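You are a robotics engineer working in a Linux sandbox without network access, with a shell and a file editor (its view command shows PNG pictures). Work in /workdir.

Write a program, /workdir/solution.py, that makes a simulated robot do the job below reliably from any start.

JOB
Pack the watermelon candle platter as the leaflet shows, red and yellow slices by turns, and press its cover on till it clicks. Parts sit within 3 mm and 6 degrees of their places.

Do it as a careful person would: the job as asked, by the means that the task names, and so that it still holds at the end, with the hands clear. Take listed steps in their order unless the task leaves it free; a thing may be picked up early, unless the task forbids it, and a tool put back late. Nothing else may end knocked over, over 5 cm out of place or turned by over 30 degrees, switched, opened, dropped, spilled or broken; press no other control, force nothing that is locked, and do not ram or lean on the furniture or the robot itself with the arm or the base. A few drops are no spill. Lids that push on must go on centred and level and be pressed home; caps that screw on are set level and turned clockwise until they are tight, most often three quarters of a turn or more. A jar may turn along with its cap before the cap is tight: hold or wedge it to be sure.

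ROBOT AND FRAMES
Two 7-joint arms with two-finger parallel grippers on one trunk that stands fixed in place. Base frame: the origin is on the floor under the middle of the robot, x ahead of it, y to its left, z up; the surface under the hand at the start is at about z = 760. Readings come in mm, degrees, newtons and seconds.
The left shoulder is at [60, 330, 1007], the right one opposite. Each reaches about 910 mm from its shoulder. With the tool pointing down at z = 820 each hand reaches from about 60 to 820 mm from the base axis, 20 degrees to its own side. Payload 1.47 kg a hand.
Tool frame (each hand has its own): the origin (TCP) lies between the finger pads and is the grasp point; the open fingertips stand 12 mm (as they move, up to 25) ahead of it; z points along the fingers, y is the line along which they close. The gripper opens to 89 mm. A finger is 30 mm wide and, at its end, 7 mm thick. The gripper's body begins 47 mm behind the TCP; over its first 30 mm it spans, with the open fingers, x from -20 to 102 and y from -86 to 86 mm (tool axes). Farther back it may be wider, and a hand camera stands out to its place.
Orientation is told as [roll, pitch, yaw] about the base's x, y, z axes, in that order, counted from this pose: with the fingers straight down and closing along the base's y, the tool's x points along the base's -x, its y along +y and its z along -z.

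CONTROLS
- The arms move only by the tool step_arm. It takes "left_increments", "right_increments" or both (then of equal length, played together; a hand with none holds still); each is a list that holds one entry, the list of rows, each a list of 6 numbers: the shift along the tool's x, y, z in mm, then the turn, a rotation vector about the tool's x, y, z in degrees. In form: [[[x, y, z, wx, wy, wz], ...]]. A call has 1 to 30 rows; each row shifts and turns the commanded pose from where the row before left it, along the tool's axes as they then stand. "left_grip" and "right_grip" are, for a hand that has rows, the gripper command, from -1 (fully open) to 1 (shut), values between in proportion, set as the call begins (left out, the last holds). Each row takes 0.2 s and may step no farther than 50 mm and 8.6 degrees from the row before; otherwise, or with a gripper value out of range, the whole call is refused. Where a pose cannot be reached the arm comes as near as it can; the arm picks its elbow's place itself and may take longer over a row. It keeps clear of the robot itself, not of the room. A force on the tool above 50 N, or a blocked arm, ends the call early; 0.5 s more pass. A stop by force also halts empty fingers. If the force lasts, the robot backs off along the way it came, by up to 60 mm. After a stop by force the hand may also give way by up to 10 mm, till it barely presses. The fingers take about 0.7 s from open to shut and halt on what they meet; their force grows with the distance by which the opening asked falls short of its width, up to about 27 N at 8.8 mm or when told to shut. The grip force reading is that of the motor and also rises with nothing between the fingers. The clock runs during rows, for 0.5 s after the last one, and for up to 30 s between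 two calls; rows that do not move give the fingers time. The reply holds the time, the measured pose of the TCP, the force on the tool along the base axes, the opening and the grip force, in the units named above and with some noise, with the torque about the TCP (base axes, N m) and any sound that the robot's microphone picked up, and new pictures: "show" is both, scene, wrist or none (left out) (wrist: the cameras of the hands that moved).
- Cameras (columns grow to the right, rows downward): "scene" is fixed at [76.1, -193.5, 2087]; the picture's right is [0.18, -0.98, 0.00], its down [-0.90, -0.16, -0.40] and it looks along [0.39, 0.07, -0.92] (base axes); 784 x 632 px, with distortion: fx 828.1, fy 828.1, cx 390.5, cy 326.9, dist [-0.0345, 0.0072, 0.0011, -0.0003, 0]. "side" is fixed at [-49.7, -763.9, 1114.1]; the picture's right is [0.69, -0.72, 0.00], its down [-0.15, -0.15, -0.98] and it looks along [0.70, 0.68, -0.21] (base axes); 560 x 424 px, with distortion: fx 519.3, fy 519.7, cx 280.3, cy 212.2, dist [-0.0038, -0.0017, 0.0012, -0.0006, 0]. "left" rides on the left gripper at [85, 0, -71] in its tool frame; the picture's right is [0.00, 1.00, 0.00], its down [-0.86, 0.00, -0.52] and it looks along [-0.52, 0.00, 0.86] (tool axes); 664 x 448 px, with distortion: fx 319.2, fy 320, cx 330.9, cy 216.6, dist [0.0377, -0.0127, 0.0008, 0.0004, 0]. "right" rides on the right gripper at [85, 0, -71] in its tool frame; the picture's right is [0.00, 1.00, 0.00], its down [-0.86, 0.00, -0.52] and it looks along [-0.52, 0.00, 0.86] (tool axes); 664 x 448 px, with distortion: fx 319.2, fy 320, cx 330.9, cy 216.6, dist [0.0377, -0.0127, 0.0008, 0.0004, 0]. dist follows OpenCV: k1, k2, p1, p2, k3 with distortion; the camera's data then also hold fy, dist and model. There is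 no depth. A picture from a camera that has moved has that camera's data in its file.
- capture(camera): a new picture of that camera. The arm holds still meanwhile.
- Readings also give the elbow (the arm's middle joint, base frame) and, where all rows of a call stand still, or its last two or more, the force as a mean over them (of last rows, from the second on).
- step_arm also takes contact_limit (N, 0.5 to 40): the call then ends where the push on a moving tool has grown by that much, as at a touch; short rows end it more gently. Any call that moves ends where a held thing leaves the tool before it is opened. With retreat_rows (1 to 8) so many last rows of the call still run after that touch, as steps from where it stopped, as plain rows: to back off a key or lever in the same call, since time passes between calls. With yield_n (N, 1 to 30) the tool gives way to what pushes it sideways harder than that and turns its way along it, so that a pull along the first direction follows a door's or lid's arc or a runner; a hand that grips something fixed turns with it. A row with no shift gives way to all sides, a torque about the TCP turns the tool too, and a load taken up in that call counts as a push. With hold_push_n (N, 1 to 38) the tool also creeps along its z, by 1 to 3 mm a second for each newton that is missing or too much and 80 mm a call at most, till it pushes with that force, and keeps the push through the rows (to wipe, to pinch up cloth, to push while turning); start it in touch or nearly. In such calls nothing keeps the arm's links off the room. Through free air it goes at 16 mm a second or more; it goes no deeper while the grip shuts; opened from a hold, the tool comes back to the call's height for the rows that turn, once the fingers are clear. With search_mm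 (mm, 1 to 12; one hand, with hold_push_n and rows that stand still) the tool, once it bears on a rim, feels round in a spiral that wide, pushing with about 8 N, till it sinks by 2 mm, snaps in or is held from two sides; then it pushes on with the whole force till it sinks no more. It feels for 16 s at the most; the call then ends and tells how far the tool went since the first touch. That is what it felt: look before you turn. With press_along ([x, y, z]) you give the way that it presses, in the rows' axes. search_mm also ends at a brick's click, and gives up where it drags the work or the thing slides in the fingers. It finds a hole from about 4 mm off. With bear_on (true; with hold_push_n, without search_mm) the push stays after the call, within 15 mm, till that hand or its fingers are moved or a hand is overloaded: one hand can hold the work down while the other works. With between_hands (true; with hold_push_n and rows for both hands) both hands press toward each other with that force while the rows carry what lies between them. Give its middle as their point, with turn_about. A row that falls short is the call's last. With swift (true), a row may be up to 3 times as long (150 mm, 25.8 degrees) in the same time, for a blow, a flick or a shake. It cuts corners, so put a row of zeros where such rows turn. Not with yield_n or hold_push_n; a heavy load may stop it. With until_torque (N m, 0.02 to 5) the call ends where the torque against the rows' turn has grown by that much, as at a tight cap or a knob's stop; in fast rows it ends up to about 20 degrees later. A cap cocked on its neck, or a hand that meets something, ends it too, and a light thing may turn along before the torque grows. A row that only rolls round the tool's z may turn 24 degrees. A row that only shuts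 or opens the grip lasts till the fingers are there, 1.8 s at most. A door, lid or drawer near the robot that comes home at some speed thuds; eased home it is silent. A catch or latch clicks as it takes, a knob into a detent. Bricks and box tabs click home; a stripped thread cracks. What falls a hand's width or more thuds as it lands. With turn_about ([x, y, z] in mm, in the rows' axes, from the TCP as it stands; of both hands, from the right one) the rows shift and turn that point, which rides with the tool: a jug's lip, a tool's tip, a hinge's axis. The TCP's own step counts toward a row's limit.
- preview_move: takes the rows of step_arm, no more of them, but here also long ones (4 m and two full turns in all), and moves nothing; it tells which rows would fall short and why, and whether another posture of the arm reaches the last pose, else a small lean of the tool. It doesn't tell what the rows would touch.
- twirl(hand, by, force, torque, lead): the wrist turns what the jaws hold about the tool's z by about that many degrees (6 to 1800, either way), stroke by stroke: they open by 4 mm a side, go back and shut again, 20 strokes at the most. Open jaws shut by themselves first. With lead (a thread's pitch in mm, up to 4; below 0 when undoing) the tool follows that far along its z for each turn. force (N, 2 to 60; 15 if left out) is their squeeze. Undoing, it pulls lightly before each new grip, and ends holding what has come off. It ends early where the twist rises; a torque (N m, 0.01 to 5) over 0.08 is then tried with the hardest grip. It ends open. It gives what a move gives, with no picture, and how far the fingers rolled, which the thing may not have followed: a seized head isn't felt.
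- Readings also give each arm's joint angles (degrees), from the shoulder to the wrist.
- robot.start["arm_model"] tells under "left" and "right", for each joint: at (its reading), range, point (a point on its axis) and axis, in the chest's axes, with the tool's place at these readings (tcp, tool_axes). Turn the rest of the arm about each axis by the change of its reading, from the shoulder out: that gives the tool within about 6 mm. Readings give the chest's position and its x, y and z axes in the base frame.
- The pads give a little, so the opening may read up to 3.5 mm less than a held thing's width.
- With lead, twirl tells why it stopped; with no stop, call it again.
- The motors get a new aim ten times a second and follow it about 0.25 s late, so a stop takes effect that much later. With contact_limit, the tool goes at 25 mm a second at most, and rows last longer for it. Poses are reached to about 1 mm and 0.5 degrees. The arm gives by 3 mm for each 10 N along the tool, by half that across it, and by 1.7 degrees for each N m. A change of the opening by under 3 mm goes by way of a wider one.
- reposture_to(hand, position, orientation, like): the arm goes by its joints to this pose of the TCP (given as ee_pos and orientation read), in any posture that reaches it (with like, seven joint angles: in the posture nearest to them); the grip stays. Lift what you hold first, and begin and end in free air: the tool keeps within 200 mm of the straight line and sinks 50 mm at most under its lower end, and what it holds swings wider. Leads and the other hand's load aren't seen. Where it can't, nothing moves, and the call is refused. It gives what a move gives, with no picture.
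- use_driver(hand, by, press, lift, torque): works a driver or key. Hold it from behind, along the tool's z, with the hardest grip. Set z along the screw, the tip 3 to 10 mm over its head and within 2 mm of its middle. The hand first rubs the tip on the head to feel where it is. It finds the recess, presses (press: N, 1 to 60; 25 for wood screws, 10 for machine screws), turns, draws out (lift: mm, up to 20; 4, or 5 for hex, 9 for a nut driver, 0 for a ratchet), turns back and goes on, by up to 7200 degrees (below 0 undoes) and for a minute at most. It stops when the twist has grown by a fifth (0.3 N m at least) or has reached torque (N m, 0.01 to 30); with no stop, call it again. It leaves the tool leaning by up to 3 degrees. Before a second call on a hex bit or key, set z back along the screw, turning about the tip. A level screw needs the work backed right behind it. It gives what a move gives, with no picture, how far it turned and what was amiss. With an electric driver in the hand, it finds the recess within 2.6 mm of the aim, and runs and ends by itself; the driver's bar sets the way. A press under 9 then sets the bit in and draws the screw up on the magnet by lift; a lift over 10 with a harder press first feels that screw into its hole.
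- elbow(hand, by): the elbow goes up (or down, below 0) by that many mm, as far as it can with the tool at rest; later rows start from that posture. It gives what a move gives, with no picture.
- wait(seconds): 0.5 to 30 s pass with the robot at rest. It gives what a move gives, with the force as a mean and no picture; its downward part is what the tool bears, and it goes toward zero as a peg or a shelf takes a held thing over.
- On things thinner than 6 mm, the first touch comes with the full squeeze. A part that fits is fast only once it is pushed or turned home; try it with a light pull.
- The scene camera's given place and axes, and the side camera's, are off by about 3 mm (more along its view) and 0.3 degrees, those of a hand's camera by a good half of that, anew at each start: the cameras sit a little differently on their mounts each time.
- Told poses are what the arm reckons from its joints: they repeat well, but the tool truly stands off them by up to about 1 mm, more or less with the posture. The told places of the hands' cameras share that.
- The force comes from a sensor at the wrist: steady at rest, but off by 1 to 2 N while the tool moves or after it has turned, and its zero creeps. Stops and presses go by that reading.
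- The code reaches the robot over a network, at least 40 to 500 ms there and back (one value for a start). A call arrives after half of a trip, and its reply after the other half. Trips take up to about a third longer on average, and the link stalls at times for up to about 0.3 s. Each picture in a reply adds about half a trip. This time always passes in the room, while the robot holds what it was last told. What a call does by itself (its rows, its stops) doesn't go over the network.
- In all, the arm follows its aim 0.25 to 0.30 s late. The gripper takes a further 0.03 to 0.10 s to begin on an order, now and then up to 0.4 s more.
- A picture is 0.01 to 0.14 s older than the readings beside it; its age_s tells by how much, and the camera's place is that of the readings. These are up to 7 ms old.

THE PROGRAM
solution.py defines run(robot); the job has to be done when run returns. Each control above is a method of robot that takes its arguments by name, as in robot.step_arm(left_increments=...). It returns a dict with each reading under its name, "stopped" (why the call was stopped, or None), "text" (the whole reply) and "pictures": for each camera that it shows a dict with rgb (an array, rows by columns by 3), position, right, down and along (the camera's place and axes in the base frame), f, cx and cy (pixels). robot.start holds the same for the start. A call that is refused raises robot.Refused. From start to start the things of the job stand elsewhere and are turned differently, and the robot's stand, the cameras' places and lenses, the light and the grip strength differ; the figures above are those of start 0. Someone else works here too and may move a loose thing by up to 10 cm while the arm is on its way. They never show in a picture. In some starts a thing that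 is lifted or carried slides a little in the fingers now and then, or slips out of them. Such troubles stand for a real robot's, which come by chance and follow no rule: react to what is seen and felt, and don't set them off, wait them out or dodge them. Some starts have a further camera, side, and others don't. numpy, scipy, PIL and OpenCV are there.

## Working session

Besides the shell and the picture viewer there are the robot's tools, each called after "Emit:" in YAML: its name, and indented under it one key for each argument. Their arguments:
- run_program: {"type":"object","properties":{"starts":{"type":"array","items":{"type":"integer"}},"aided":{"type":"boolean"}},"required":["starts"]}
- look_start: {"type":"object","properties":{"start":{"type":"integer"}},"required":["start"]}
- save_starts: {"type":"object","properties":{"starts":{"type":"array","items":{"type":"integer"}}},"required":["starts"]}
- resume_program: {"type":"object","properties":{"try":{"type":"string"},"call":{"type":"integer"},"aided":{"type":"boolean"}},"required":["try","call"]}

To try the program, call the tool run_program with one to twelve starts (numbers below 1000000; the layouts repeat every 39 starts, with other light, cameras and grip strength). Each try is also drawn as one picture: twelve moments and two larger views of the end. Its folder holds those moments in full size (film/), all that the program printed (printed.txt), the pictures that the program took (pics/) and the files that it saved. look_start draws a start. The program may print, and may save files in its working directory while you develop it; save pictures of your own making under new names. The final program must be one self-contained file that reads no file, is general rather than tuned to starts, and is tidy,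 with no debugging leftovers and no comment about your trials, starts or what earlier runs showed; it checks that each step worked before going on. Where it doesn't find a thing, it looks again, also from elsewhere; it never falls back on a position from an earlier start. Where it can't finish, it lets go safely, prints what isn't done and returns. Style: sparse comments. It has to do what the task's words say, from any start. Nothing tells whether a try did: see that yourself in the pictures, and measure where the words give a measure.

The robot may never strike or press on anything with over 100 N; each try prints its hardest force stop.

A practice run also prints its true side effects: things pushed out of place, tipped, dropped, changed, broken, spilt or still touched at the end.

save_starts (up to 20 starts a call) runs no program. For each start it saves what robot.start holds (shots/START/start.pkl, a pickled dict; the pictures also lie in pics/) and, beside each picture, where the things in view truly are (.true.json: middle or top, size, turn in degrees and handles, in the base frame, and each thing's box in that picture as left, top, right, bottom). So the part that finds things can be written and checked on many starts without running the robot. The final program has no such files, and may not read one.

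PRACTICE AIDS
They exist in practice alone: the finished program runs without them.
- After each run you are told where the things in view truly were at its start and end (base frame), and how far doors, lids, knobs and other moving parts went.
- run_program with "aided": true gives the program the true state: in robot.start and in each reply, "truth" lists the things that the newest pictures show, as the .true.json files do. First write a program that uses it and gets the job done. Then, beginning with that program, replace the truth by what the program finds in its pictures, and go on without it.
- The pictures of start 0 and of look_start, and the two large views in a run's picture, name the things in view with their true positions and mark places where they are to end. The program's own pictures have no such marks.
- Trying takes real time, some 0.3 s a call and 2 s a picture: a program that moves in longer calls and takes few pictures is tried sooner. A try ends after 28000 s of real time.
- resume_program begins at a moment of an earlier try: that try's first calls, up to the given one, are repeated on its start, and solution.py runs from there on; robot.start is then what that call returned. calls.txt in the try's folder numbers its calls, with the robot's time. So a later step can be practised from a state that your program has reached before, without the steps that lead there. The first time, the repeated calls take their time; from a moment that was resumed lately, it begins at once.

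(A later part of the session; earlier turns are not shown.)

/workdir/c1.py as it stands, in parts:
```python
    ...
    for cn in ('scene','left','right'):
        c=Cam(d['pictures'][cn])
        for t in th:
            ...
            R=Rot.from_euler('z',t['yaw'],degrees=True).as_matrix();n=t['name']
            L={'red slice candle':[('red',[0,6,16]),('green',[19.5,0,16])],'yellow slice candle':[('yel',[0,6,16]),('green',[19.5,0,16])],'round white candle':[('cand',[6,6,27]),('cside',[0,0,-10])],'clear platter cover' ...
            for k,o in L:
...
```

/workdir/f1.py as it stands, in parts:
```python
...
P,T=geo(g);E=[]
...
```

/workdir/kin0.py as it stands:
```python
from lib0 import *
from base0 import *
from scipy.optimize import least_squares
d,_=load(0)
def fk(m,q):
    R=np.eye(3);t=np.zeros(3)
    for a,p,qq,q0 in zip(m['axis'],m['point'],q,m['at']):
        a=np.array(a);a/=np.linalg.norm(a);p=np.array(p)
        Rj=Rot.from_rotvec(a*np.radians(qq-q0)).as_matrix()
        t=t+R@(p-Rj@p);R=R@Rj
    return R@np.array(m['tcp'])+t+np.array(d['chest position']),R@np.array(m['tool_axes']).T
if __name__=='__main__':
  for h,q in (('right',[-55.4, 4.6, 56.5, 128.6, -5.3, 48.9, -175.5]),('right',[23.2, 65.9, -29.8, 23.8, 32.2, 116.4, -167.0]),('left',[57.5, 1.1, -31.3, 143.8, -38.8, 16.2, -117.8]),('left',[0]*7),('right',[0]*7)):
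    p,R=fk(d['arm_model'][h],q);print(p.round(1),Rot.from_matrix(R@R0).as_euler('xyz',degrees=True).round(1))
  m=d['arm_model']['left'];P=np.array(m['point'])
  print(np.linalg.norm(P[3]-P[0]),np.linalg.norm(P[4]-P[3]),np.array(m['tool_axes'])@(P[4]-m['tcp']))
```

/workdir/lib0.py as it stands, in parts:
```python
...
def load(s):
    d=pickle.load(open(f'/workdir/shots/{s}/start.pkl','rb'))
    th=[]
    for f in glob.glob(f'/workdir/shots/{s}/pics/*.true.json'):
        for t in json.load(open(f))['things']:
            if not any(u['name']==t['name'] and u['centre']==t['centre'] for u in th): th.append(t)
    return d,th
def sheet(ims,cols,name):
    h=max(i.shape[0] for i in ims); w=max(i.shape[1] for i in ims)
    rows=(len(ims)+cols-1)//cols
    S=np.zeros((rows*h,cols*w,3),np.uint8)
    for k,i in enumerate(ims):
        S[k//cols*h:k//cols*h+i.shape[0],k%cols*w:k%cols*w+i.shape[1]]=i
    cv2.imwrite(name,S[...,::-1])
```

View /workdir/v/a.png

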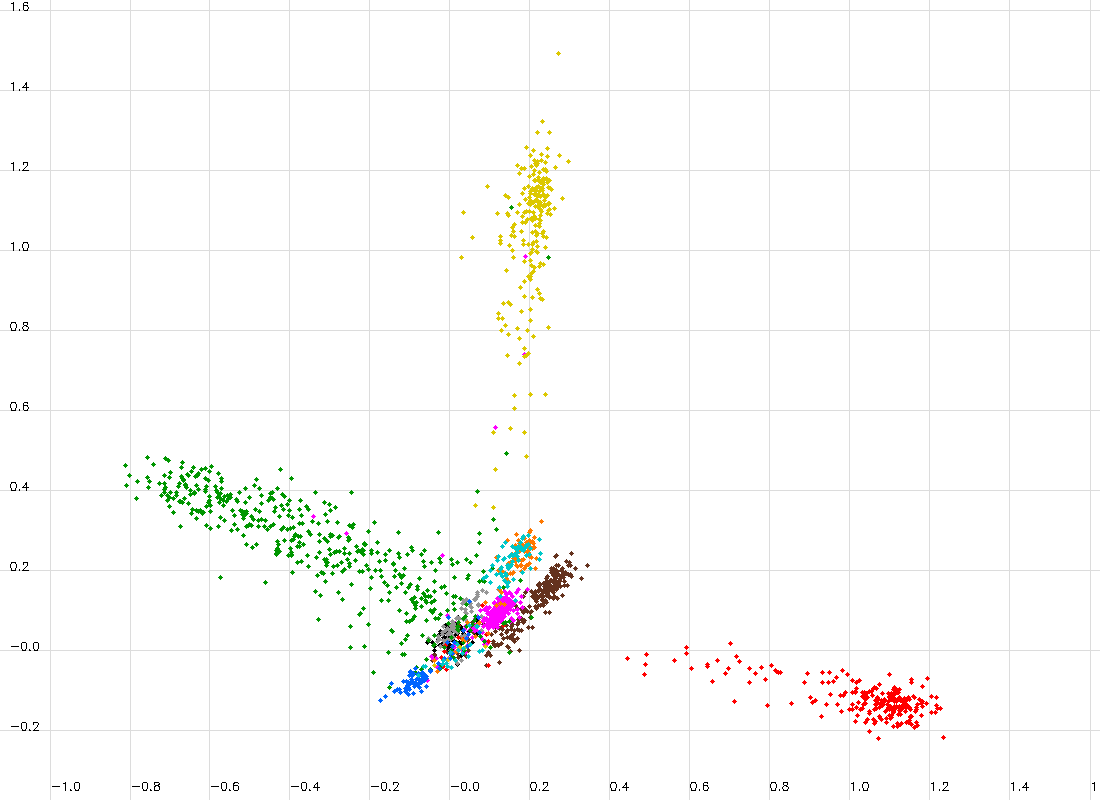

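```bash
cd /workdir; mkdir -p src old; mv m1.py m2.py f1.py c1.py r1.py kin0.py e21r.npy old/; cat > src/p1.py <<'E'
"""Packs the watermelon candle platter: red slices, yellow slices, white candle, cover.

Lengths are in mm and angles in degrees; poses are 4 x 4 matrices in the base frame.
"""
import itertools

import cv2
import numpy as np
from scipy.spatial.transform import Rotation

X, Y, Z = np.eye(3)
TABLE = 760.0
BOARD = 9.0
WORK_AREA = (200.0, 900.0, -600.0, 650.0)
PLATTER_FLOOR = 14.0
BAY_RADIUS = 46.0
FULL_OPENING = 89.0
CAMERA_PLACE = np.array([85.0, 0.0, -71.0])
CAMERA_AXES = Rotation.from_matrix([[0, -0.8557, -0.5174], [1, 0, 0], [0, -0.5174, 0.8557]]).as_matrix()
RED, YELLOW, GREEN, LIGHT, ANY = range(5)


# Geometry

def unit(v):
    return v / np.maximum(np.linalg.norm(v, axis=-1, keepdims=True), 1e-9)


def wrap(angle, period=360.0):
    return (angle + period / 2) % period - period / 2


def turn(vector):
    return cv2.Rodrigues(np.radians(np.asarray(vector, float)))[0]


def turn_vector(axes):
    return Rotation.from_matrix(axes).as_rotvec(degrees=True)


def angle_between(a, b):
    return float(np.degrees(np.arccos(np.clip(unit(a) @ unit(b), -1, 1))))


def swing(a, b):
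    """The least rotation that takes direction a to direction b."""
    return turn(unit(np.cross(a, b)) * angle_between(a, b))


def frame(place=(0, 0, 0), axes=np.eye(3)):
    pose = np.eye(4)
    pose[:3, :3], pose[:3, 3] = axes, place
    return pose


def inverse(pose):
    return frame(-pose[:3, 3] @ pose[:3, :3], pose[:3, :3].T)


def shifted(pose, shift):
    return frame(pose[:3, 3] + shift, pose[:3, :3])


def turned(pose, axes, about=None):
    about = pose[:3, 3] if about is None else about
    return frame(about + axes @ (pose[:3, 3] - about), axes @ pose[:3, :3])


def apply(pose, points):
    return points @ pose[:3, :3].T + pose[:3, 3]


def tilt(pose):
    return angle_between(pose[:3, 2], Z)


def apart(a, b):
    return float(np.linalg.norm(a[:2, 3] - b[:2, 3]))


def radial(angles):
    angles = np.radians(angles)
    return np.stack([np.cos(angles), np.sin(angles), np.zeros_like(angles)], -1)


class Prism:
    """A convex upright prism over an anticlockwise polygon."""

    def __init__(self, polygon, low, high):
        sides = unit(np.cross(np.roll(polygon, -1, 0) - polygon, Z))
        self.normals = np.vstack([sides, Z, -Z])
        self.offsets = np.r_[(sides * polygon).sum(1), high, -low]
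        self.corners = np.vstack([polygon + low * Z, polygon + high * Z])

    def distance(self, points):
        return (points @ self.normals.T - self.offsets).max(-1)

    def hides(self, eye, points, margin=1.0):
        room = self.offsets + margin - self.normals @ eye
        speed = (points - eye) @ self.normals.T
        at = room / np.where(abs(speed) < 1e-9, 1e-9, speed)
        return np.where(speed < 0, at, 0).max(1) < np.minimum(np.where(speed < 0, 1, at).min(1), 1)


def drum(radius, low, high):
    return Prism(radius * radial(np.arange(0, 360, 15.0)), low, high)


def block(x, y, z):
    (x0, x1), (y0, y1) = sorted(x), sorted(y)
    return Prism(np.array([[x0, y0, 0], [x1, y0, 0], [x1, y1, 0], [x0, y1, 0]], float), *z)


def tip_length(opening):
    """How far the fingertips stand ahead of the TCP."""
    return float(np.interp(opening, [2, 26, 36, 44, 56, 70, 89], [24.9, 25.2, 24.6, 23.8, 22.0, 18.8, 12.3]))


def finger_solids(opening):
    half, tip = opening / 2, tip_length(opening)
    solids = []
    for side in (-1, 1):
        solids.append(block((-15, 15), (side * half, side * (half + 9)), (tip - 42, tip)))
        solids.append(block((-15, 19), (side * (half + 2), side * (half + 22)), (tip - 75, tip - 33)))
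    return solids


# Outlines: one row per edge point, holding place, tangent, direction to the coloured side, colour

def edge(points, tangents, inward, colour):
    columns = [np.broadcast_to(part, points.shape) for part in (points, tangents, inward)]
    return np.hstack(columns + [np.full((len(points), 1), float(colour))])


def moved_outline(pose, outline):
    axes = pose[:3, :3].T
    return np.hstack([apply(pose, outline[:, :3]), outline[:, 3:6] @ axes, outline[:, 6:9] @ axes, outline[:, 9:]])


def circle_edge(radius, height, count, colour=ANY, inward=-1):
    out = radial(np.arange(count) * 360.0 / count)
    return edge(radius * out + height * Z, np.cross(Z, out), inward * out, colour)


def drum_outline(eye, radius, low, high):
    rows = []
    for height, cap_seen in ((high, eye[2] > high), (low, eye[2] < low)):
        ring = circle_edge(radius, height, 36)
        rows.append(ring if cap_seen else ring[ring[:, :2] @ eye[:2] > radius ** 2])
    distance = np.hypot(*eye[:2])
    if distance > 1.5 * radius:
        heading, spread = np.degrees([np.arctan2(eye[1], eye[0]), np.arccos(radius / distance)])
        for out in radial(np.array([heading - spread, heading + spread])):
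            rows.append(edge(radius * out + np.arange(low + 3, high - 1, 4.0)[:, None] * Z, Z, -out, ANY))
    return np.vstack(rows)


class Part:
    """A thing of known shape, with the pose at which it was last seen."""
    solids = ()

    def __init__(self):
        self.pose = None
        self.score = 0.0

    def at(self, pose, score=0.0):
        twin = object.__new__(type(self))
        twin.__dict__.update(self.__dict__, pose=pose, score=score)
        return twin

    def bodies(self):
        return [(inverse(self.pose), solid) for solid in self.solids]

    def key_outline(self, eye):
        return self.outline(eye)


class Slice(Part):
    """Origin in the middle, x from the flat inner face to the rind, z towards the wick."""
    INNER, FLESH, PITH, RIND, INSET, HALF = 24.0, 58.9, 62.8, 67.9, 2.27, 16.0
    SEEDS = np.array([[3.8, 16.1, 16], [3.8, -16.1, 16], [-5.1, 11, 16], [-5.1, -11, 16],
                      [-12.7, 0, 16], [7.3, 0, 16]])
    RESTS = [turn(v) for v in ([0, 0, 0], [0, 90, 0], [0, -90, 0])] + [swing(radial(a), -Z) for a in (120.0, -120.0)]
    width = 44.0
    foot = -HALF

    def __init__(self, colour):
        super().__init__()
        self.colour = colour
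        self.name = "red slice" if colour == RED else "yellow slice"
        apex = -BAY_RADIUS * X
        corner = self.INNER * np.tan(np.pi / 6) - self.INSET / np.cos(np.pi / 6)

        def span(radius):
            return 30 - np.degrees(np.arcsin(self.INSET / radius))

        rows, faces = [], []

        def add(points, tangent, inward, paint, face, other=None):
            rows.append(edge(points + apex, tangent, inward, paint))
            pair = (face, np.zeros(3) if other is None else other)
            faces.append(np.stack([np.broadcast_to(f, points.shape) for f in pair], 1))

        out = radial(np.linspace(-25, 25, 14))
        for up in (Z, -Z):
            level = self.HALF * up
            add(self.RIND * out + level, np.cross(Z, out), -out - up, GREEN, up, out)
            add(self.PITH * out + level, np.cross(Z, out), out, GREEN, up)
            add(self.FLESH * out + level, np.cross(Z, out), -out, colour, up)
            add(self.INNER * X + np.linspace(-9, 9, 7)[:, None] * Y + level, Y, X - up, colour, up, -X)
        heights = np.linspace(-12, 12, 5)[:, None] * Z
        for side in (1, -1):
            along, face = radial(30.0 * side), radial(120.0 * side)
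            for up in (Z, -Z):
                line = np.linspace(29, 56, 10)[:, None] * along - self.INSET * face
                add(line + self.HALF * up, along, -face - up, colour, up, face)
            add(self.INNER * X + side * corner * Y + heights, Z, X - face, colour, face, -X)
            add(self.RIND * radial(side * span(self.RIND)) + heights, Z, -along - face, GREEN, face, along)
            add(self.PITH * radial(side * span(self.PITH)) + heights, Z, along, GREEN, face)
            add(self.FLESH * radial(side * span(self.FLESH)) + heights, Z, -along, colour, face)
        self.edges, self.faces = np.vstack(rows), np.vstack(faces)
        arc = self.RIND * radial(np.linspace(-1, 1, 7) * span(self.RIND))
        polygon = np.vstack([arc, [self.INNER, corner, 0], [self.INNER, -corner, 0]])
        self.solids = [Prism(polygon + apex, -self.HALF, self.HALF)]

    def outline(self, eye):
        facing = np.einsum("nfk,nk->nf", self.faces, eye - self.edges[:, :3]) > 0
        return self.edges[facing[:, 0] != facing[:, 1]]


class Candle(Part):
    """Origin in the middle, z towards the wick."""
    name = "white candle"
    RADIUS, HALF = 18.0, 27.0
    solids = [drum(RADIUS, -HALF, HALF)]
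    width = 2 * RADIUS
    foot = -HALF

    def outline(self, eye):
        return drum_outline(eye, self.RADIUS, -self.HALF + 0.5, self.HALF)


class Cover(Part):
    """Origin on top of the knob."""
    name = "cover"
    KNOB, ROOF = 13.85, -20.2
    width = 2 * KNOB
    foot = -88.7
    solids = [drum(KNOB, ROOF, 0), drum(80, foot, ROOF)]

    def key_outline(self, eye):
        return drum_outline(eye, self.KNOB, -11.3, 0)

    def outline(self, eye):
        hem = circle_edge(79.3, self.foot + 0.3, 90)
        return np.vstack([self.key_outline(eye), circle_edge(78.3, self.ROOF, 90),
                          hem[hem[:, :2] @ eye[:2] > 85 ** 2]])


class Platter(Part):
    """Origin under the middle, x through a bay. Packed parts are kept with poses in this frame."""
    name = "platter"
    solids = [drum(85.5, 0, PLATTER_FLOOR), drum(76.5, 0, 24)]

    def __init__(self):
        super().__init__()
        self.packed = {}

    def contents(self):
        return [part.at(self.pose @ part.pose) for part in self.packed.values()]

    def outline(self, eye):
        rows = [circle_edge(20.25, 22.1, 42, LIGHT, 1), circle_edge(22.5, 22.1, 42, LIGHT),
                circle_edge(70.7, 24.9, 40), circle_edge(73.9, 24.9, 40), circle_edge(84.8, 13.2, 40)]
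        profile = np.array([[1.25, 15], [1.25, 19], [0, 24.1], [-1.25, 19], [-1.25, 15]])
        for along in radial(np.arange(30, 360, 60.0)):
            across = np.cross(Z, along)
            bearing = (profile[:, 0] - eye @ across) / (eye[2] - profile[:, 1])
            for (aside, height), inward in ((profile[bearing.argmin()], across), (profile[bearing.argmax()], -across)):
                line = np.linspace(30, 62, 10)[:, None] * along + aside * across + height * Z
                rows.append(edge(line, along, inward, YELLOW))
        owners = [None] * len(rows) + list(self.packed.values())
        rows += [moved_outline(p.pose, p.outline(apply(inverse(p.pose), eye))) for p in self.packed.values()]
        for part in self.packed.values():
            (back, solid), = part.bodies()
            rows = [r if owner is part else r[~solid.hides(apply(back, eye), apply(back, r[:, :3]))]
                    for r, owner in zip(rows, owners)]
        return np.vstack(rows)


# Seeing

def ramp(value, low, high):
    return np.clip((value - low) / (high - low), 0, 1)


def lookup(image, pixels):
    flat = np.clip(pixels.reshape(-1, 2), -9, 9999).astype(np.float32)
    padded = np.zeros((len(flat) // 256 + 1, 256, 2), np.float32)
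    padded.reshape(-1, 2)[:len(flat)] = flat
    values = cv2.remap(image, padded, None, cv2.INTER_LINEAR, borderMode=cv2.BORDER_REPLICATE)
    return values.reshape(padded.size // 2, -1)[:len(flat)].reshape(pixels.shape[:-1] + image.shape[2:])


class View:
    """A picture, its camera's pose, and the solids known to stand in its way."""

    def __init__(self, picture, pose, blockers=()):
        self.eye, self.axes = pose[:3, 3], pose[:3, :3]
        self.focal = np.array([picture["f"], picture.get("fy", picture["f"])])
        self.centre = np.array([picture["cx"], picture["cy"]])
        self.dist = picture.get("dist", np.zeros(5))
        self.blockers = list(blockers)
        rgb = cv2.GaussianBlur(np.asarray(picture["rgb"], np.float32), (0, 0), 0.6)
        self.size = np.array(rgb.shape[1::-1])
        self.rgb = rgb
        r, g, b = cv2.split(np.log(rgb + 10))
        self.rg, self.gb, self.light = r - g, g - b, g
        self.paints = np.dstack([ramp(self.rg - self.gb, 0.25, 0.75),
                                 ramp(self.gb - self.rg, 0.08, 0.6) * ramp(self.rg, -0.15, -0.03),
                                 ramp(self.gb - self.rg, 0.15, 0.7) * ramp(-self.rg, 0.03, 0.15), g])

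    def project(self, points):
        local = (points - self.eye) @ self.axes
        depth = np.maximum(local[..., 2], 1.0)
        x, y = local[..., 0] / depth, local[..., 1] / depth
        k1, k2, p1, p2, k3 = self.dist
        rr = np.minimum(x * x + y * y, 3.0)
        gain = 1 + rr * (k1 + rr * (k2 + rr * k3))
        return np.stack([x * gain + 2 * p1 * x * y + p2 * (rr + 2 * x * x),
                         y * gain + p1 * (rr + 2 * y * y) + 2 * p2 * x * y], -1) * self.focal + self.centre

    def scale(self, point):
        return self.focal[0] / max((point - self.eye) @ self.axes[:, 2], 30.0)

    def framed(self, points):
        pixels = self.project(points)
        return ((pixels > 3) & (pixels < self.size - 4)).all(-1) & ((points - self.eye) @ self.axes[:, 2] > 20)

    def shows(self, points, others=()):
        free = self.framed(points)
        for back, solid in self.blockers + [body for part in others for body in part.bodies()]:
            free &= ~solid.hides(apply(back, self.eye), apply(back, points))
        return free

    def edges(self, outline, pose, others=()):
        """The visible edge points of an outline, their outward normals in the picture and their colours."""
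        rows = moved_outline(pose, outline(apply(inverse(pose), self.eye)))
        rows = rows[self.shows(rows[:, :3], others)]
        points = rows[:, :3]
        at, ahead, inside = self.project(np.stack([points, points + 0.1 * rows[:, 3:6], points + 0.1 * rows[:, 6:9]]))
        normals = unit((ahead - at)[:, ::-1] * [1, -1])
        normals[((inside - at) * normals).sum(1) > 0] *= -1
        return points, normals, rows[:, 9].astype(int)

    def contrast(self, pixels, step, colours):
        """How much each edge point (last axis but one) looks like its edge, 0 to 1, and the raw colour step."""
        both = np.stack([pixels - step, pixels + step])
        inner, outer = lookup(self.rgb, both)
        jump = np.linalg.norm(inner - outer, axis=-1)
        inner, outer = lookup(self.paints, both)
        fall = (inner - outer)[..., np.arange(len(colours)), np.minimum(colours, LIGHT)]
        fall = np.clip(fall, 0, None)
        fall = np.where(colours == LIGHT, fall / (fall + 0.2), fall)
        return np.where(colours == ANY, jump / (jump + 30), fall), jump

    def match(self, pixels, normals, colours, window):
        """The offset along each normal to the likeliest edge, and how sure that edge is."""
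        offsets = np.linspace(-window, window, 2 * int(np.clip(3 * window, 6, 16)) + 1)
        tangents = normals[:, ::-1] * [1, -1]
        probes = pixels + offsets[:, None, None] * normals + np.array([-1.2, 0, 1.2])[:, None, None, None] * tangents
        likeness, jump = (v.mean(0) for v in self.contrast(probes, max(0.9, window / 8) * normals, colours))
        response = jump * ramp(likeness, 0, 0.15) if window < 2.5 else likeness
        best = (response * (1 - 0.3 * (offsets[:, None] / window) ** 2)).argmax(0)
        inner = np.clip(best, 1, len(offsets) - 2)
        column = np.arange(len(best))
        a, b, c = (response[inner + k, column] for k in (-1, 0, 1))
        fine = np.clip(0.5 * (a - c) / np.minimum(a - 2 * b + c, -1e-6), -1, 1)
        sure = ramp(likeness[inner, column], 0.08, 0.35) * (best == inner)
        return offsets[inner] + fine * (offsets[1] - offsets[0]), sure

    def from_above(self, image, height, cell=3.0):
        x0, x1, y0, y1 = WORK_AREA
        x, y = np.meshgrid(np.arange(x0, x1, cell), np.arange(y0, y1, cell), indexing="ij")
        places = np.stack([x, y, np.full_like(x, height)], -1)
        return places, lookup(image, self.project(places)), self.framed(places)

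    def spots(self, image, height, radius, least, count, near=None):
        """Places where a disc of this radius stands out from its surroundings, the clearest first."""
        places, plan, framed = self.from_above(image.astype(np.float32), height)
        outer = radius + max(9.0, radius / 4)
        steps = np.arange(-(outer // 3), outer // 3 + 1) * 3.0
        distance = np.hypot(*np.meshgrid(steps, steps))
        disc, ring = distance <= radius, (distance > radius) & (distance <= outer)
        kernel = disc / disc.sum() - ring / ring.sum()
        response = cv2.filter2D(plan, -1, kernel) * framed
        if near is not None:
            response *= np.linalg.norm(places[..., :2] - near[:2], axis=-1) < 170
        found = []
        while len(found) < count and response.max() > least:
            found.append(places[np.unravel_index(response.argmax(), response.shape)])
            response[np.linalg.norm(places - found[-1], axis=-1) < max(30.0, radius / 2)] = 0
        return found


def search(view, part, poses, reach, step, others=(), plane=(X, Y)):
    """Slides each pose over a plane to where the part's outline fits best; gives them best first."""
    steps = np.arange(-round(reach / step), round(reach / step) + 1) * step
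    shifts = np.array(list(itertools.product(steps, steps))) @ np.array(plane)
    ranked = []
    for pose in poses:
        points, normals, colours = view.edges(part.key_outline, pose, others)
        if len(points) >= 12:
            gap = max(1.0, 0.7 * step * view.scale(pose[:3, 3]))
            fits = view.contrast(view.project(points + shifts[:, None]), gap * normals, colours)[0].sum(1)
            ranked.append((fits.max() / (len(points) + 10), shifted(pose, shifts[fits.argmax()])))
    return [pose for _, pose in sorted(ranked, key=lambda entry: -entry[0])]


def refine(view, part, pose, spread, reach, others=(), prior=None, axes=np.eye(3)):
    """Fits the outline to the picture. Spread: the likely shift and turn from the prior, in the given axes."""
    prior = pose if prior is None else prior
    stiffness = 1 / np.square(spread)
    first = max(reach * view.scale(pose[:3, 3]), 2.0)
    for window in np.r_[first, np.geomspace(first, 2.0, 2 + int(2 * np.log2(first / 2))), 1.6, 1.6]:
        points, normals, colours = view.edges(part.outline, pose, others)
        if len(points) < 12:
            return part.at(pose)
        pixels = view.project(points)
        offsets, sure = view.match(pixels, normals, colours, window)
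        slopes = 10 * ((view.project(points + 0.1 * axes.T[:, None]) - pixels) * normals).sum(-1).T
        jacobian = np.hstack([slopes, np.radians(np.cross((points - pose[:3, 3]) @ axes, slopes))])
        drift = np.r_[(pose[:3, 3] - prior[:3, 3]) @ axes, turn_vector(pose[:3, :3] @ prior[:3, :3].T) @ axes]
        step = np.zeros(6)
        for tolerance in window * np.array([1.0, 0.5, 0.3, 0.25]):
            weights = sure / (1 + ((offsets - jacobian @ step) / tolerance) ** 2) ** 2 / (0.4 * window) ** 2
            weighted = jacobian.T * weights
            step = np.linalg.solve(weighted @ jacobian + np.diag(stiffness), weighted @ offsets - stiffness * drift)
        pose = turned(shifted(pose, axes @ step[:3]), turn(axes @ step[3:]))
    points, normals, colours = view.edges(part.key_outline, pose, others)
    if len(points) < 12:
        return part.at(pose)
    offsets, sure = view.match(view.project(points), normals, colours, 2.4)
    return part.at(pose, float((sure * ramp(abs(offsets), 1.6, 0.8)).sum() / (len(points) + 3)))


def best_of(parts, least):
    best = max(parts, key=lambda part: part.score, default=None)
    return best if best is not None and best.score >= least else None


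def seeds_show(view, piece):
    seeds = apply(piece.pose, Slice.SEEDS)
    seen = view.shows(seeds)
    if not seen.any():
        return 0.0
    around = seeds[seen] + (3.5 * radial(np.arange(0, 360, 45.0)) @ piece.pose[:3, :3].T)[:, None]
    middle = lookup(view.rgb, view.project(seeds[seen]))[:, 0]
    return float(np.median(1 - middle / np.median(lookup(view.rgb, view.project(around))[..., 0] + 1, 0)))


def fit_slice(view, kind, spot, others=()):
    spread = [50, 50, 8, 15, 15, 50]
    found = []
    for rest in Slice.RESTS:
        height = TABLE + 5 - (kind.solids[0].corners @ rest[2]).min()
        place = view.eye + (spot - view.eye) * (view.eye[2] - height - 8) / (view.eye[2] - spot[2]) - 8 * Z
        poses = [frame(place, turn(yaw * Z) @ rest) for yaw in range(0, 360, 15)]
        poses = search(view, kind, poses, 21, 3.5, others)[:3]
        found += [refine(view, kind, pose, spread, 6, others) for pose in poses[:2]]
        if not best_of(found, 0.85):
            leans = [turn(18 * axis) for axis in radial(np.arange(0, 360, 45.0))]
            poses = search(view, kind, [turned(p, lean) for p in poses for lean in leans], 9, 3, others)
            found += [refine(view, kind, pose, spread, 5, others) for pose in poses[:3]]
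        if best_of(found, 0.75):
            break
    piece = best_of(found, 0.62)
    if piece and view.scale(spot) > 1.0:
        flipped = piece.at(piece.pose @ frame(axes=turn(180 * X)), piece.score)
        near, far = (piece, flipped) if piece.pose[:3, 2] @ (view.eye - spot) > 0 else (flipped, piece)
        piece = near if seeds_show(view, near) > 0.15 else far
    return piece


def find_slices(view, kind, near=None, others=()):
    found = []
    for spot in view.spots(view.paints[..., kind.colour], TABLE + 32, 18, 0.2, 7, near):
        known = list(others) + found
        if view.shows((spot + 25 * unit(spot - view.eye))[None], known)[0]:
            piece = fit_slice(view, kind, spot, known)
            if piece and all(np.linalg.norm((piece.pose - p.pose)[:3, 3]) > 22 for p in known):
                found.append(piece)
    return found


def tint(view, part):
    """The median log colour ratios over a part's outline, drawn in towards its middle."""
    pixels = view.project(view.edges(part.key_outline, part.pose)[0])
    pixels = np.vstack([pixels.mean(0) + k * (pixels - pixels.mean(0)) for k in (0.3, 0.6)])
    return [float(np.median(lookup(image, pixels))) for image in (view.rg, view.gb, view.light)]


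def find_candle(view, near=None, others=()):
    kind = Candle()
    usual = float(np.median(view.light))
    pale = ramp(np.hypot(view.rg, view.gb - 0.04), 0.14, 0.07) * ramp(view.light - usual, -0.3, 0.5)
    found = []
    for spot in view.spots(pale, TABLE + 40, 20, 0.12, 6, near):
        standing = [frame([*spot[:2], TABLE + Candle.HALF + z]) for z in (0, BOARD)]
        lying = [frame([*spot[:2], TABLE + Candle.RADIUS + 4], turn(yaw * Z) @ turn(90 * Y))
                 for yaw in range(0, 180, 15)]
        for pose in search(view, kind, standing, 24, 2, others):
            found.append(refine(view, kind, pose, [50, 50, 5, 2, 2, 0.01], 3, others))
        for pose in search(view, kind, lying, 24, 3, others)[:2]:
            found.append(refine(view, kind, pose, [5, 50, 50, 30, 4, 0.01], 4, others, axes=pose[:3, :3]))

    def is_wax(part):
        rg, gb, light = tint(view, part)
        return np.hypot(rg, gb - 0.05) < 0.1 and light > usual - 0.1

    return best_of([part for part in found if part.score > 0.6 and is_wax(part)], 0.6)


def find_cover(view, near=None):
    kind = Cover()
    tan = np.clip(view.gb, -0.1, 0.3) * (1 - view.paints[..., :LIGHT].max(-1))
    found = []
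    for spot in view.spots(tan, TABLE + BOARD - Cover.foot, 14, 0.05, 6, near):
        for pose in search(view, kind, [frame(spot - z * Z) for z in (0, BOARD)], 15, 1.5):
            found.append(refine(view, kind, pose, [50, 50, 3, 1.5, 1.5, 0.01], 2))

    def is_wood(part):
        rg, gb, _ = tint(view, part)
        return 0.08 < rg < 0.45 and 0.15 < gb < 0.6 and gb > rg - 0.04

    return best_of([part for part in found if part.score > 0.55 and is_wood(part)], 0.55)


def track_platter(view, platter, others=(), reach=4.0):
    poses = search(view, platter, [platter.pose], reach, 1.0, others)
    spread = [20, 20, 0.5, 0.1, 0.1, 10]
    level = frame([*platter.pose[:2, 3], TABLE], swing(platter.pose[:3, 2], Z) @ platter.pose[:3, :3])
    return best_of([refine(view, platter, pose, spread, 1.5, others, level) for pose in poses], 0.4)


def find_platter(view, platter, near=None, others=()):
    dark = np.maximum(ramp(float(np.median(view.light)) - view.light, 0, 0.5) * ramp(view.rg, 0.03, 0.15),
                      view.paints[..., :LIGHT].max(-1))
    found = []
    for spot in view.spots(dark, TABLE + 20, 84, 0.15, 3, near):
        start = np.eye(3) if platter.pose is None else platter.pose[:3, :3]
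        yaws = range(-60, 60, 6) if platter.packed else range(-30, 30, 6)
        poses = [frame([*spot[:2], TABLE], turn(yaw * Z) @ start) for yaw in yaws]
        for pose in search(view, platter, poses, 20, 2, others)[:2]:
            poses = search(view, platter, [turned(pose, turn(yaw * Z)) for yaw in (-3, -1.5, 0, 1.5, 3)], 2, 1, others)
            found += [track_platter(view, platter.at(pose), others, 2.0) for pose in poses[:1]]
    return best_of([part for part in found if part], 0.4)


def camera_offset(picture, opening):
    """Where a hand's camera really sits against its drawing, judged by the open fingers, and the fit's score."""
    half = opening / 2
    lines = [((14, 2.5, 11.78), (14, 5.5, 11.78), -Z, 8), ((-10, 0, 10.62), (10, 0, 10.62), Y, 12),
             ((-14.45, 0, -18), (-14.45, 0, 6), Y, 14), ((15, 7.71, 8), (15, 7.71, -1), -Y, 8),
             ((15, 8.58, -8), (15, 8.58, -22), -Y, 10)]
    rows = []
    for mirror in (np.array([1, 1, 1]), np.array([1, -1, 1])):
        for a, b, inward, count in lines:
            points = (np.linspace(a, b, count) + half * Y) * mirror
            rows.append(edge(points, unit(points[1] - points[0]), -inward * mirror, LIGHT))
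    fingers = Part()
    fingers.outline = lambda eye: np.vstack(rows)
    view = View(picture, frame(CAMERA_PLACE, CAMERA_AXES))
    poses = [frame(depth * CAMERA_AXES[:, 2]) for depth in np.arange(-9, 9.1, 1.5)]
    pose = search(view, fingers, poses, 6, 0.5, plane=CAMERA_AXES.T[:2])[0]
    fit = refine(view, fingers, pose, [9, 9, 9, 0.001, 0.001, 0.001], 1.0)
    return -fit.pose[:3, 3], fit.score
E
cat > tv.py <<'E'
import sys,time,pickle
sys.path.insert(0,'src')
from lib0 import load,sheet
from p1 import *
np.set_printoptions(precision=2,suppress=True,linewidth=170)
def mkview(d,cn):
    p=d['pictures'][cn];A=Rotation.from_matrix(np.array([p['right'],p['down'],p['along']]).T).as_matrix()
    if cn in('scene','side'):return View(p,frame(p['position'],A))
    off,sc=camera_offset(p,d[cn+'_width']);tool=frame(d[cn+'_ee_pos'],A@CAMERA_AXES.T)
    if sc<.8:print('calib',cn,off@CAMERA_AXES,sc)
    return View(p,tool@frame(CAMERA_PLACE+off,CAMERA_AXES),[(inverse(tool),s) for s in finger_solids(d[cn+'_width'])])
NM={'red slice':'red slice candle','yellow slice':'yellow slice candle','white candle':'round white candle','cover':'clear platter cover','platter':'round gift platter'}
def err(p,th):
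    c=apply(p.pose,np.array([0,0,{'cover':-44.3,'platter':12}.get(p.name,0)]))
    L=[t for t in th if t['name']==NM[p.name]]
    if not L:return np.full(5,999.)
    t=min(L,key=lambda t:np.linalg.norm(c-t['centre']))
    y=np.degrees(np.arctan2(p.pose[1,0],p.pose[0,0]))
    dy=wrap(y-t.get('yaw',0),60 if p.name=='platter' else 360) if p.name not in('cover','white candle') else 0
    return np.r_[c-t['centre'],dy,tilt(p.pose)-t['tilt']]
def draw(v,parts,f=1.5):
    im=cv2.resize(v.rgb.astype(np.uint8),None,fx=f,fy=f,interpolation=cv2.INTER_CUBIC)
    for p in parts:
        if p is None:continue
        P=v.edges(p.outline,p.pose)[0]
        for u in v.project(P):cv2.circle(im,tuple((((u+.5)*f-.5)*8).astype(int)),8,(0,255,255),-1,cv2.LINE_AA,3)
        cv2.putText(im,'%.2f'%p.score,tuple((v.project(p.pose[:3,3])*f).astype(int)),0,.5,(0,0,255),2)
    return im
if __name__=='__main__':
    for s in eval(sys.argv[1]):
        d,th=load(s)
        for cn in sys.argv[2].split(','):
            t0=time.time();v=mkview(d,cn);T=[];F=[]
            for f in (lambda:find_slices(v,Slice(RED))+find_slices(v,Slice(YELLOW)),lambda:[find_candle(v)],lambda:[find_cover(v)],lambda:[find_platter(v,Platter())]):
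                F+=[p for p in f() if p];T.append(time.time()-t0);t0=time.time()
            o=''
            for p in F:
                e=err(p,th);bad=np.hypot(*e[:2])>12 or abs(e[3])>8 or abs(e[4])>12
                o+=' %s%d'%(p.name[0],p.score*100)+(str(e.round().astype(int)) if bad else '')
            print(s,cn[:2],'%.1f'%sum(T),o)
E
export OMP_NUM_THREADS=1 OPENBLAS_NUM_THREADS=1; python3 tv.py 'range(0,6)' scene,left,right > v/1.txt 2>&1 & python3 tv.py '(6,8,9,12,16,37)' scene,left,right; wait; cat v/1.txt
```

```text
6 sc 2.7  r84 r94 r77 y94 y79 y89 w96 c80 p52
6 le 2.5  r95 r83 r88 y66 y63 y75 w68[ 232 1025  -15    0   89] p53
6 ri 3.9  r88 y86 y84 w92 c75 p58
8 sc 5.7  r91 r94 r93 y88 y89 y93 w75[442 247  -6   0  95] c80 p48
8 le 1.7  r89 y70
8 ri 5.9  r78 r95 y62 y87 y73 w93 c91 p51
9 sc 5.5  r95 r93 r89 y76 y68 w93 c94 p52[  4   7   0 -15   0]
9 le 2.6  r96 r94 r94 y93 y95 w75[479 243  -5   0 102] c56[ 55 627   4   0   3] p55
9 ri 5.4  r91 r96 y96 y92 w92 c79 p54
12 sc 2.6  r84 r92 r96 y74 y82 y79 w74 c78 p51[-8  4  0 19  0]
12 le 3.1  r96 r93 r79 y79 y77 y95 w87[359 229 -14   0  97] c57[ 43 633   2   0   1] p54
12 ri 7.8  r93 r92 w94 c84 p61
16 sc 6.6  r96 r95 y72[-1  2 -1 -1 69] y68 w64[448 128   5   0  -1] c60[ 324 -130   -8    0    0]
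16 le 2.8  r95 r94 r78 y95 y87 y78 w73[397 264   3   0   5] p49
16 ri 7.2  r96 r95 y86 y85[ -1   2  -5   5 164] w74[480 122  11   0   3] c84 p59
37 sc 5.6  r86 r75 r91 y70 y67[  2   5   0  -5 131] y65 w95 c79 p53
37 le 3.0  r96 r96 r95 y93 y96 y65 w87[441 271   4   0   9] c55[  9 641  -8   0   1] p57
37 ri 3.5  r90 y96 y88 y88 w92 c71[135 -40  -8   0   0] p57
0 sc 5.4  r93 r95 r84 y71 y75 y68 w87 c77
0 le 1.8  r94 r95 r96 y91 y91 y80 w87[356 225 -14   0  97] p60
0 ri 3.0  r93 r96 y95 y91 y74 w95 c60[195 110   0   0   1] p56
1 sc 7.3  r95 r96 r69[  3   2  -1 -14   1] y65 y74 w93 c82
1 le 4.0  r94 r95 r85 y83 y96 y96 y70[ 486 -523    2  133  -11] w69[437 249  -7   0  95] p56
1 ri 7.8  r87 y96 y84 w96 c87 p56
2 sc 5.6  r82 r80 r75 y79 y75 w95
2 le 2.0  r91 r96 r77 y89 y96 y96 w64[593 157  -5   0  90] c60[ 37 620   3   0   2] p58
2 ri 6.1  r96 r87 y94 y82 c83 p62
3 sc 6.5  r86 r86 r88 y79 y69 y75 w92 c79 p53
3 le 2.0  r96 r95 r94 y79 y95 y76 w71[428 278 -15   0  92] c61[186 289   1   0   2] p57
3 ri 3.8  r79[  3   1  -1 -10   7] r93 y74 y89 y90 w95 c77 p60
4 sc 2.4  r92 r92 r87 y77 y72 y73 w85 c83 p49
4 le 2.7  r86 r94 y78 y79 y90 c58[204 265   0   0   2] p46
4 ri 2.2  r94 r75[  3  -3  -6 122  28] y73 y88 w92 p55
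5 sc 5.0  r96 r89 r91 y79 y68 y76 w92 c80 p47
5 le 1.5  r96 r95 r87 y93 y96 y90 w68[347 219 -13   0  94] p60
5 ri 5.2  r96 w66[366 -45 -14   0  91] c83 p60
```

```bash
cd /workdir; cat > t2.py <<'E'
from tv import *
o=[]
for s,cn,f in ((12,'left',find_candle),(37,'left',find_candle),(37,'right',find_cover),(2,'scene',find_cover),(12,'scene',lambda v:find_platter(v,Platter())),(9,'scene',lambda v:find_platter(v,Platter())),(0,'right',find_cover),(12,'scene',find_candle)):
    d,th=load(s);v=mkview(d,cn);p=f(v)
    c=v.project(p.pose[:3,3] if p else np.array([553,-266,850.]))
    im=draw(v,[p],3);im=cv2.copyMakeBorder(im,230,230,230,230,0);x,y=(c*3).astype(int);o.append(im[y:y+460,x:x+460])
sheet(o,4,'v/a.png')
E
python3 t2.py
```

```text
(no output)
```

View /workdir/v/a.png

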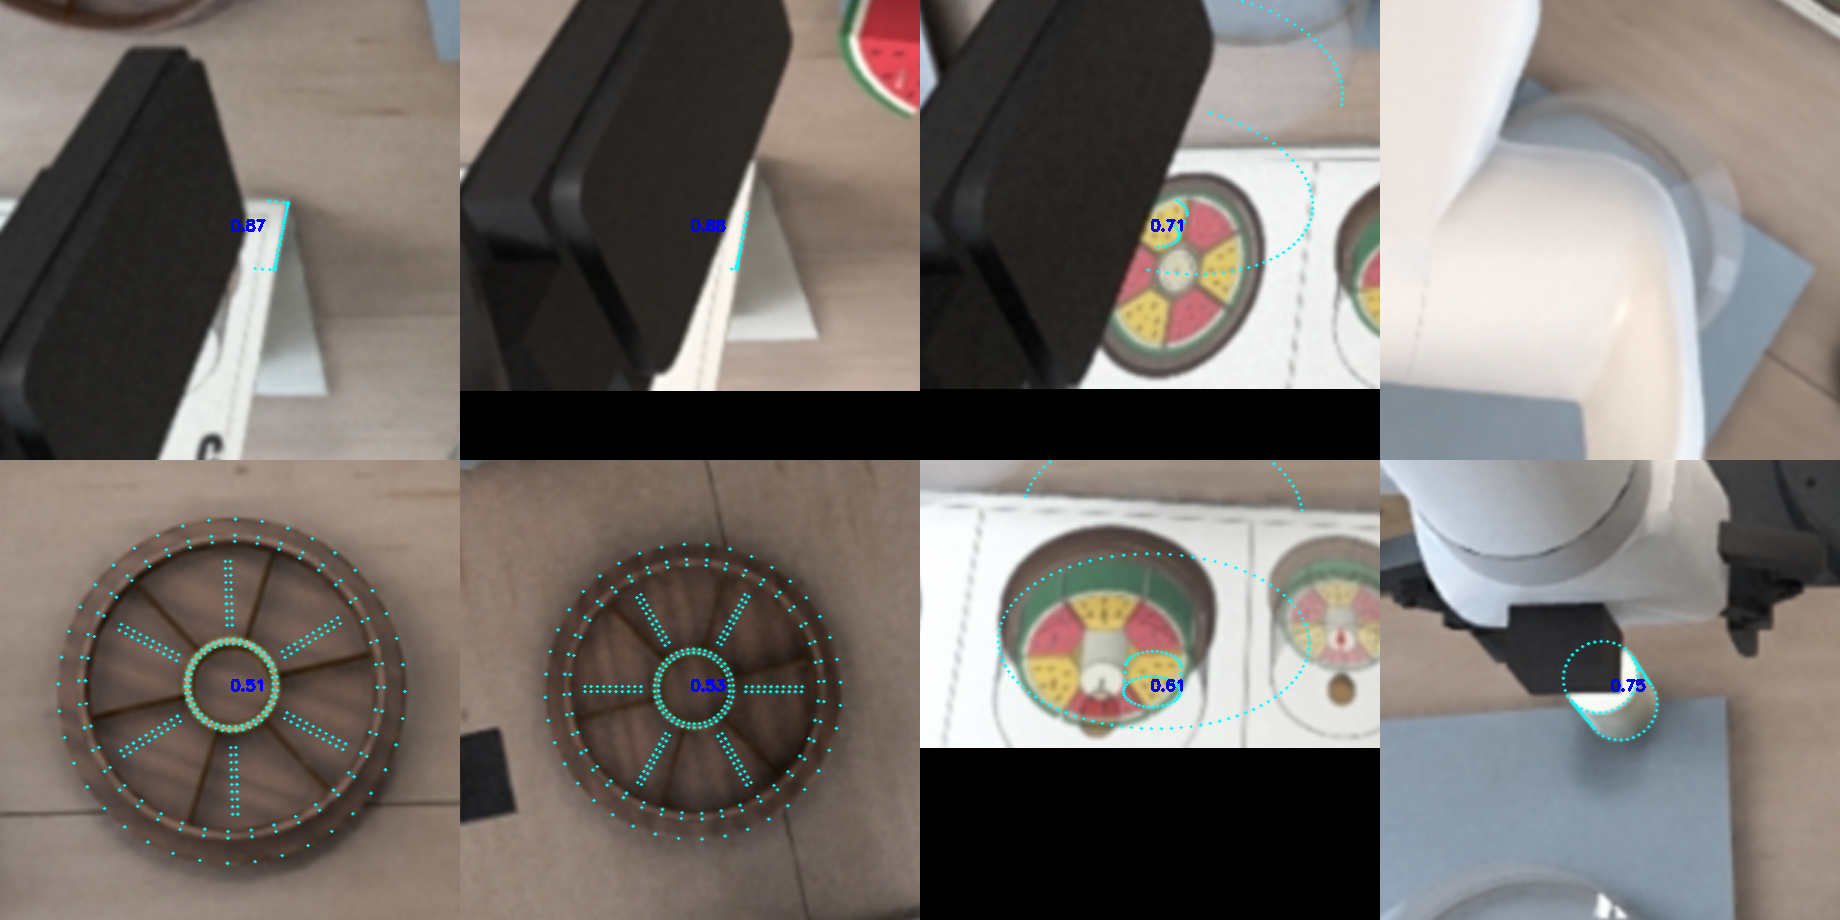

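```bash
cd /workdir; cat > ed.py <<'E'
def sub(path,*pairs):
    s=open(path).read()
    for a,b in zip(pairs[::2],pairs[1::2]):
        assert s.count(a)==1,(s.count(a),a)
        s=s.replace(a,b)
    open(path,'w').write(s)
def between(path,a,b,new):
    s=open(path).read();i=s.index(a);j=s.index(b,i+1) if b else len(s)
    open(path,'w').write(s[:i]+new+s[j:])
E
python3 - <<'E'
from ed import *
f='src/p1.py'
sub(f,"RED, YELLOW, GREEN, LIGHT, ANY = range(5)","""RED, YELLOW, GREEN, LIGHT, BRASS, ANY = range(6)
COLOUR_AXES = np.array([[1, -1, 0], [0.5, 0.5, -1], [-1, 1, 0], [0.5, 0.5, 0], [0, 0.5, -1], [0, 0, 0]])""",
"rows.append(edge(line, along, inward, YELLOW))","rows.append(edge(line, along, inward, BRASS))",
"ramp(-self.rg, 0.03, 0.15), g])","ramp(-self.rg, 0.03, 0.15),\n                                 g, self.gb - self.rg / 2 - b / 2])",
"ramp(self.gb - self.rg, 0.08, 0.6)","ramp(self.gb - self.rg, 0.12, 0.65)",
"def drum_outline(eye, radius, low, high):","def drum_outline(eye, radius, low, high, creases=True):",
"        rows.append(ring if cap_seen else ring[ring[:, :2] @ eye[:2] > radius ** 2])","        rows.append(ring if cap_seen and creases else ring[(ring[:, :2] @ eye[:2] > radius ** 2) != cap_seen])",
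"        return drum_outline(eye, self.RADIUS, -self.HALF + 0.5, self.HALF)\n","""        return drum_outline(eye, self.RADIUS, -self.HALF + 0.5, self.HALF)

    def key_outline(self, eye):
        return drum_outline(eye, self.RADIUS, -self.HALF + 0.5, self.HALF, creases=False)
""",
"drum_outline(eye, self.KNOB, -11.3, 0)","drum_outline(eye, self.KNOB, -11.3, 0, creases=False)",
"""    return part.at(pose, float((sure * ramp(abs(offsets), 1.6, 0.8)).sum() / (len(points) + 3)))""",
"""    expected = max(len(points), share * len(part.key_outline(apply(inverse(pose), view.eye))))
    return part.at(pose, float((sure * ramp(abs(offsets), 1.6, 0.8)).sum() / expected))""",
"prior=None, axes=np.eye(3)):","prior=None, axes=np.eye(3), share=0.7):",
'''"""Fits the outline to the picture. Spread: the likely shift and turn from the prior, in the given axes."""''',
'''"""Fits the outline to the picture and scores the fit.

    spread: the likely shift and turn from the prior, in the given axes.
    share: how much of the outline has to be in sight for a full score.
    """''',
"spread, 1.5, others, level) for","spread, 1.5, others, level, share=0.4) for",
"range(-60, 60, 6) if platter.packed else range(-30, 30, 6)","range(-60, 60, 6) if platter.packed else range(-30, 30, 4)",
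)
between(f,"        jump = np.linalg.norm(inner - outer, axis=-1)","    def match",'''        change = inner - outer
        jump = np.where(colours == ANY, np.linalg.norm(change, axis=-1), (change * COLOUR_AXES[colours]).sum(-1))
        jump = np.maximum(jump, 0)
        inner, outer = lookup(self.paints, both)
        fall = np.maximum((inner - outer)[..., np.arange(len(colours)), np.minimum(colours, BRASS)], 0)
        fall = np.where(colours >= LIGHT, fall / (fall + 0.2), fall)
        return np.where(colours == ANY, jump / (jump + 25), fall), jump

''')
E
export OMP_NUM_THREADS=1 OPENBLAS_NUM_THREADS=1; python3 tv.py 'range(0,6)' scene,left,right > v/1.txt 2>&1 & python3 tv.py '(6,8,9,12,16,37)' scene,left,right; wait; cat v/1.txt
```

```text
6 sc 3.0  r83 r88 r75 y89 y98 y99 w100 c100 p88
6 le 2.6  r87 r88 r84 y74 y88 y85 w75[ 231 1024  -14    0   89]
6 ri 4.0  r81 r62 y94 y99 w100 p76
8 sc 7.2  r87 r85 r89 y96 y98 y98 w74[442 247  -5   0  95] c100 p86
8 le 4.0  y64 w65[-124  668    5    0   92]
8 ri 5.8  r84 r92 y83 y97 y93 w96 c98 p82
9 sc 3.5  r90 r86 r83 y94 y87 y82 w96 c100 p89
9 le 3.3  r99 r90 r87 y86 y94 w61[525 241  -5   0  90] c62[ 55 628   5   0   3] p85
9 ri 6.3  r85 r92 y88 w95 c69[240  81  -1   0   1] p82
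12 sc 2.4  r77 r87 r87 y90 y92 y87[-11   5  -5   0   4] w74[401  61   0   0   1] c100 p88
12 le 3.8  r94 r85 r74 y88 y90 y99 w62[ 389 -102   -9    0    3] p87
12 ri 8.8  r89 r72[ 0 -1 -1 70 91] w100 c93 p82
16 sc 6.0  r90 r90 y91 y74 y89 w69[452 105   9   0 -89] c67[321 -81  -8   0   2]
16 le 3.9  r84 r88 r75 y97 y92 y92 w68[ 449 -104    2    0    1] p83
16 ri 9.2  r92 r95 w63[468 113  21   0 -89] c98 p87
37 sc 5.1  r85 r78 r85 y87 y89 y90 w99 c100 p87
37 le 2.6  r100 r95 r87 y99 y96 y79 w69[468 300   4   0   3] c65[ 12 630   0   0   1] p87
37 ri 3.4  r93 y100 y98 w97 c64[215  74  -3   0   1] p80
0 sc 5.6  r85 r86 r76 y95 y97 y86 w88 c100 p56
0 le 2.4  r87 r93 r98 y97 y87 y95 c68[ 15 598   0   0   1] p83
0 ri 3.6  r92 r96 y98 y98 y96 w99 c64[196 111   0   0   1] p82
1 sc 7.6  r91 r90 r70 y90 y94 w100 c100
1 le 4.7  r99 r92 r83 y88 y99 y100 w66[437 249  -7   0  95] c63[154  -9  -9   0   1] p84
1 ri 7.3  r83 r62 y88 y97 y97 w100 c97 p86
2 sc 6.4  r83 r82 r78 y99 y91 y65 w100 c74[201 -51  -9   0   1] p47
2 le 3.0  r96 r99 r74 y93 y100 y99 w63[510 216  -6   0  94] c56[ 38 622   3   0   1] p87
2 ri 7.2  r96 r85 y98 y68 w63[460 134  -6   0  91] c99 p87
3 sc 6.0  r82 r90 r83 y100 y95 y91 w94 c100 p87
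3 le 2.2  r98 r87 r89 y94 y99 y81 w69[423 279 -11   0  92] p84
3 ri 3.8  r65 r88 y99 y100 y98 w99 c84 p82
4 sc 2.3  r87 r88 r89 y88 y94 y95 w86 c100 p82
4 le 3.2  r87 r89 y98 y94 y94 c63[ 38 593   1   0   1] p65
4 ri 2.8  r84 y92 y99 w96 p76
5 sc 5.2  r91 r87 r86 y100 y87 y96 w95 c100 p78
5 le 2.4  r94 r90 r67[  2  -1  -5   0 157] y100 y98 y89
5 ri 5.6  r99 w63[415  39  -1   0   1] c100 p89
```

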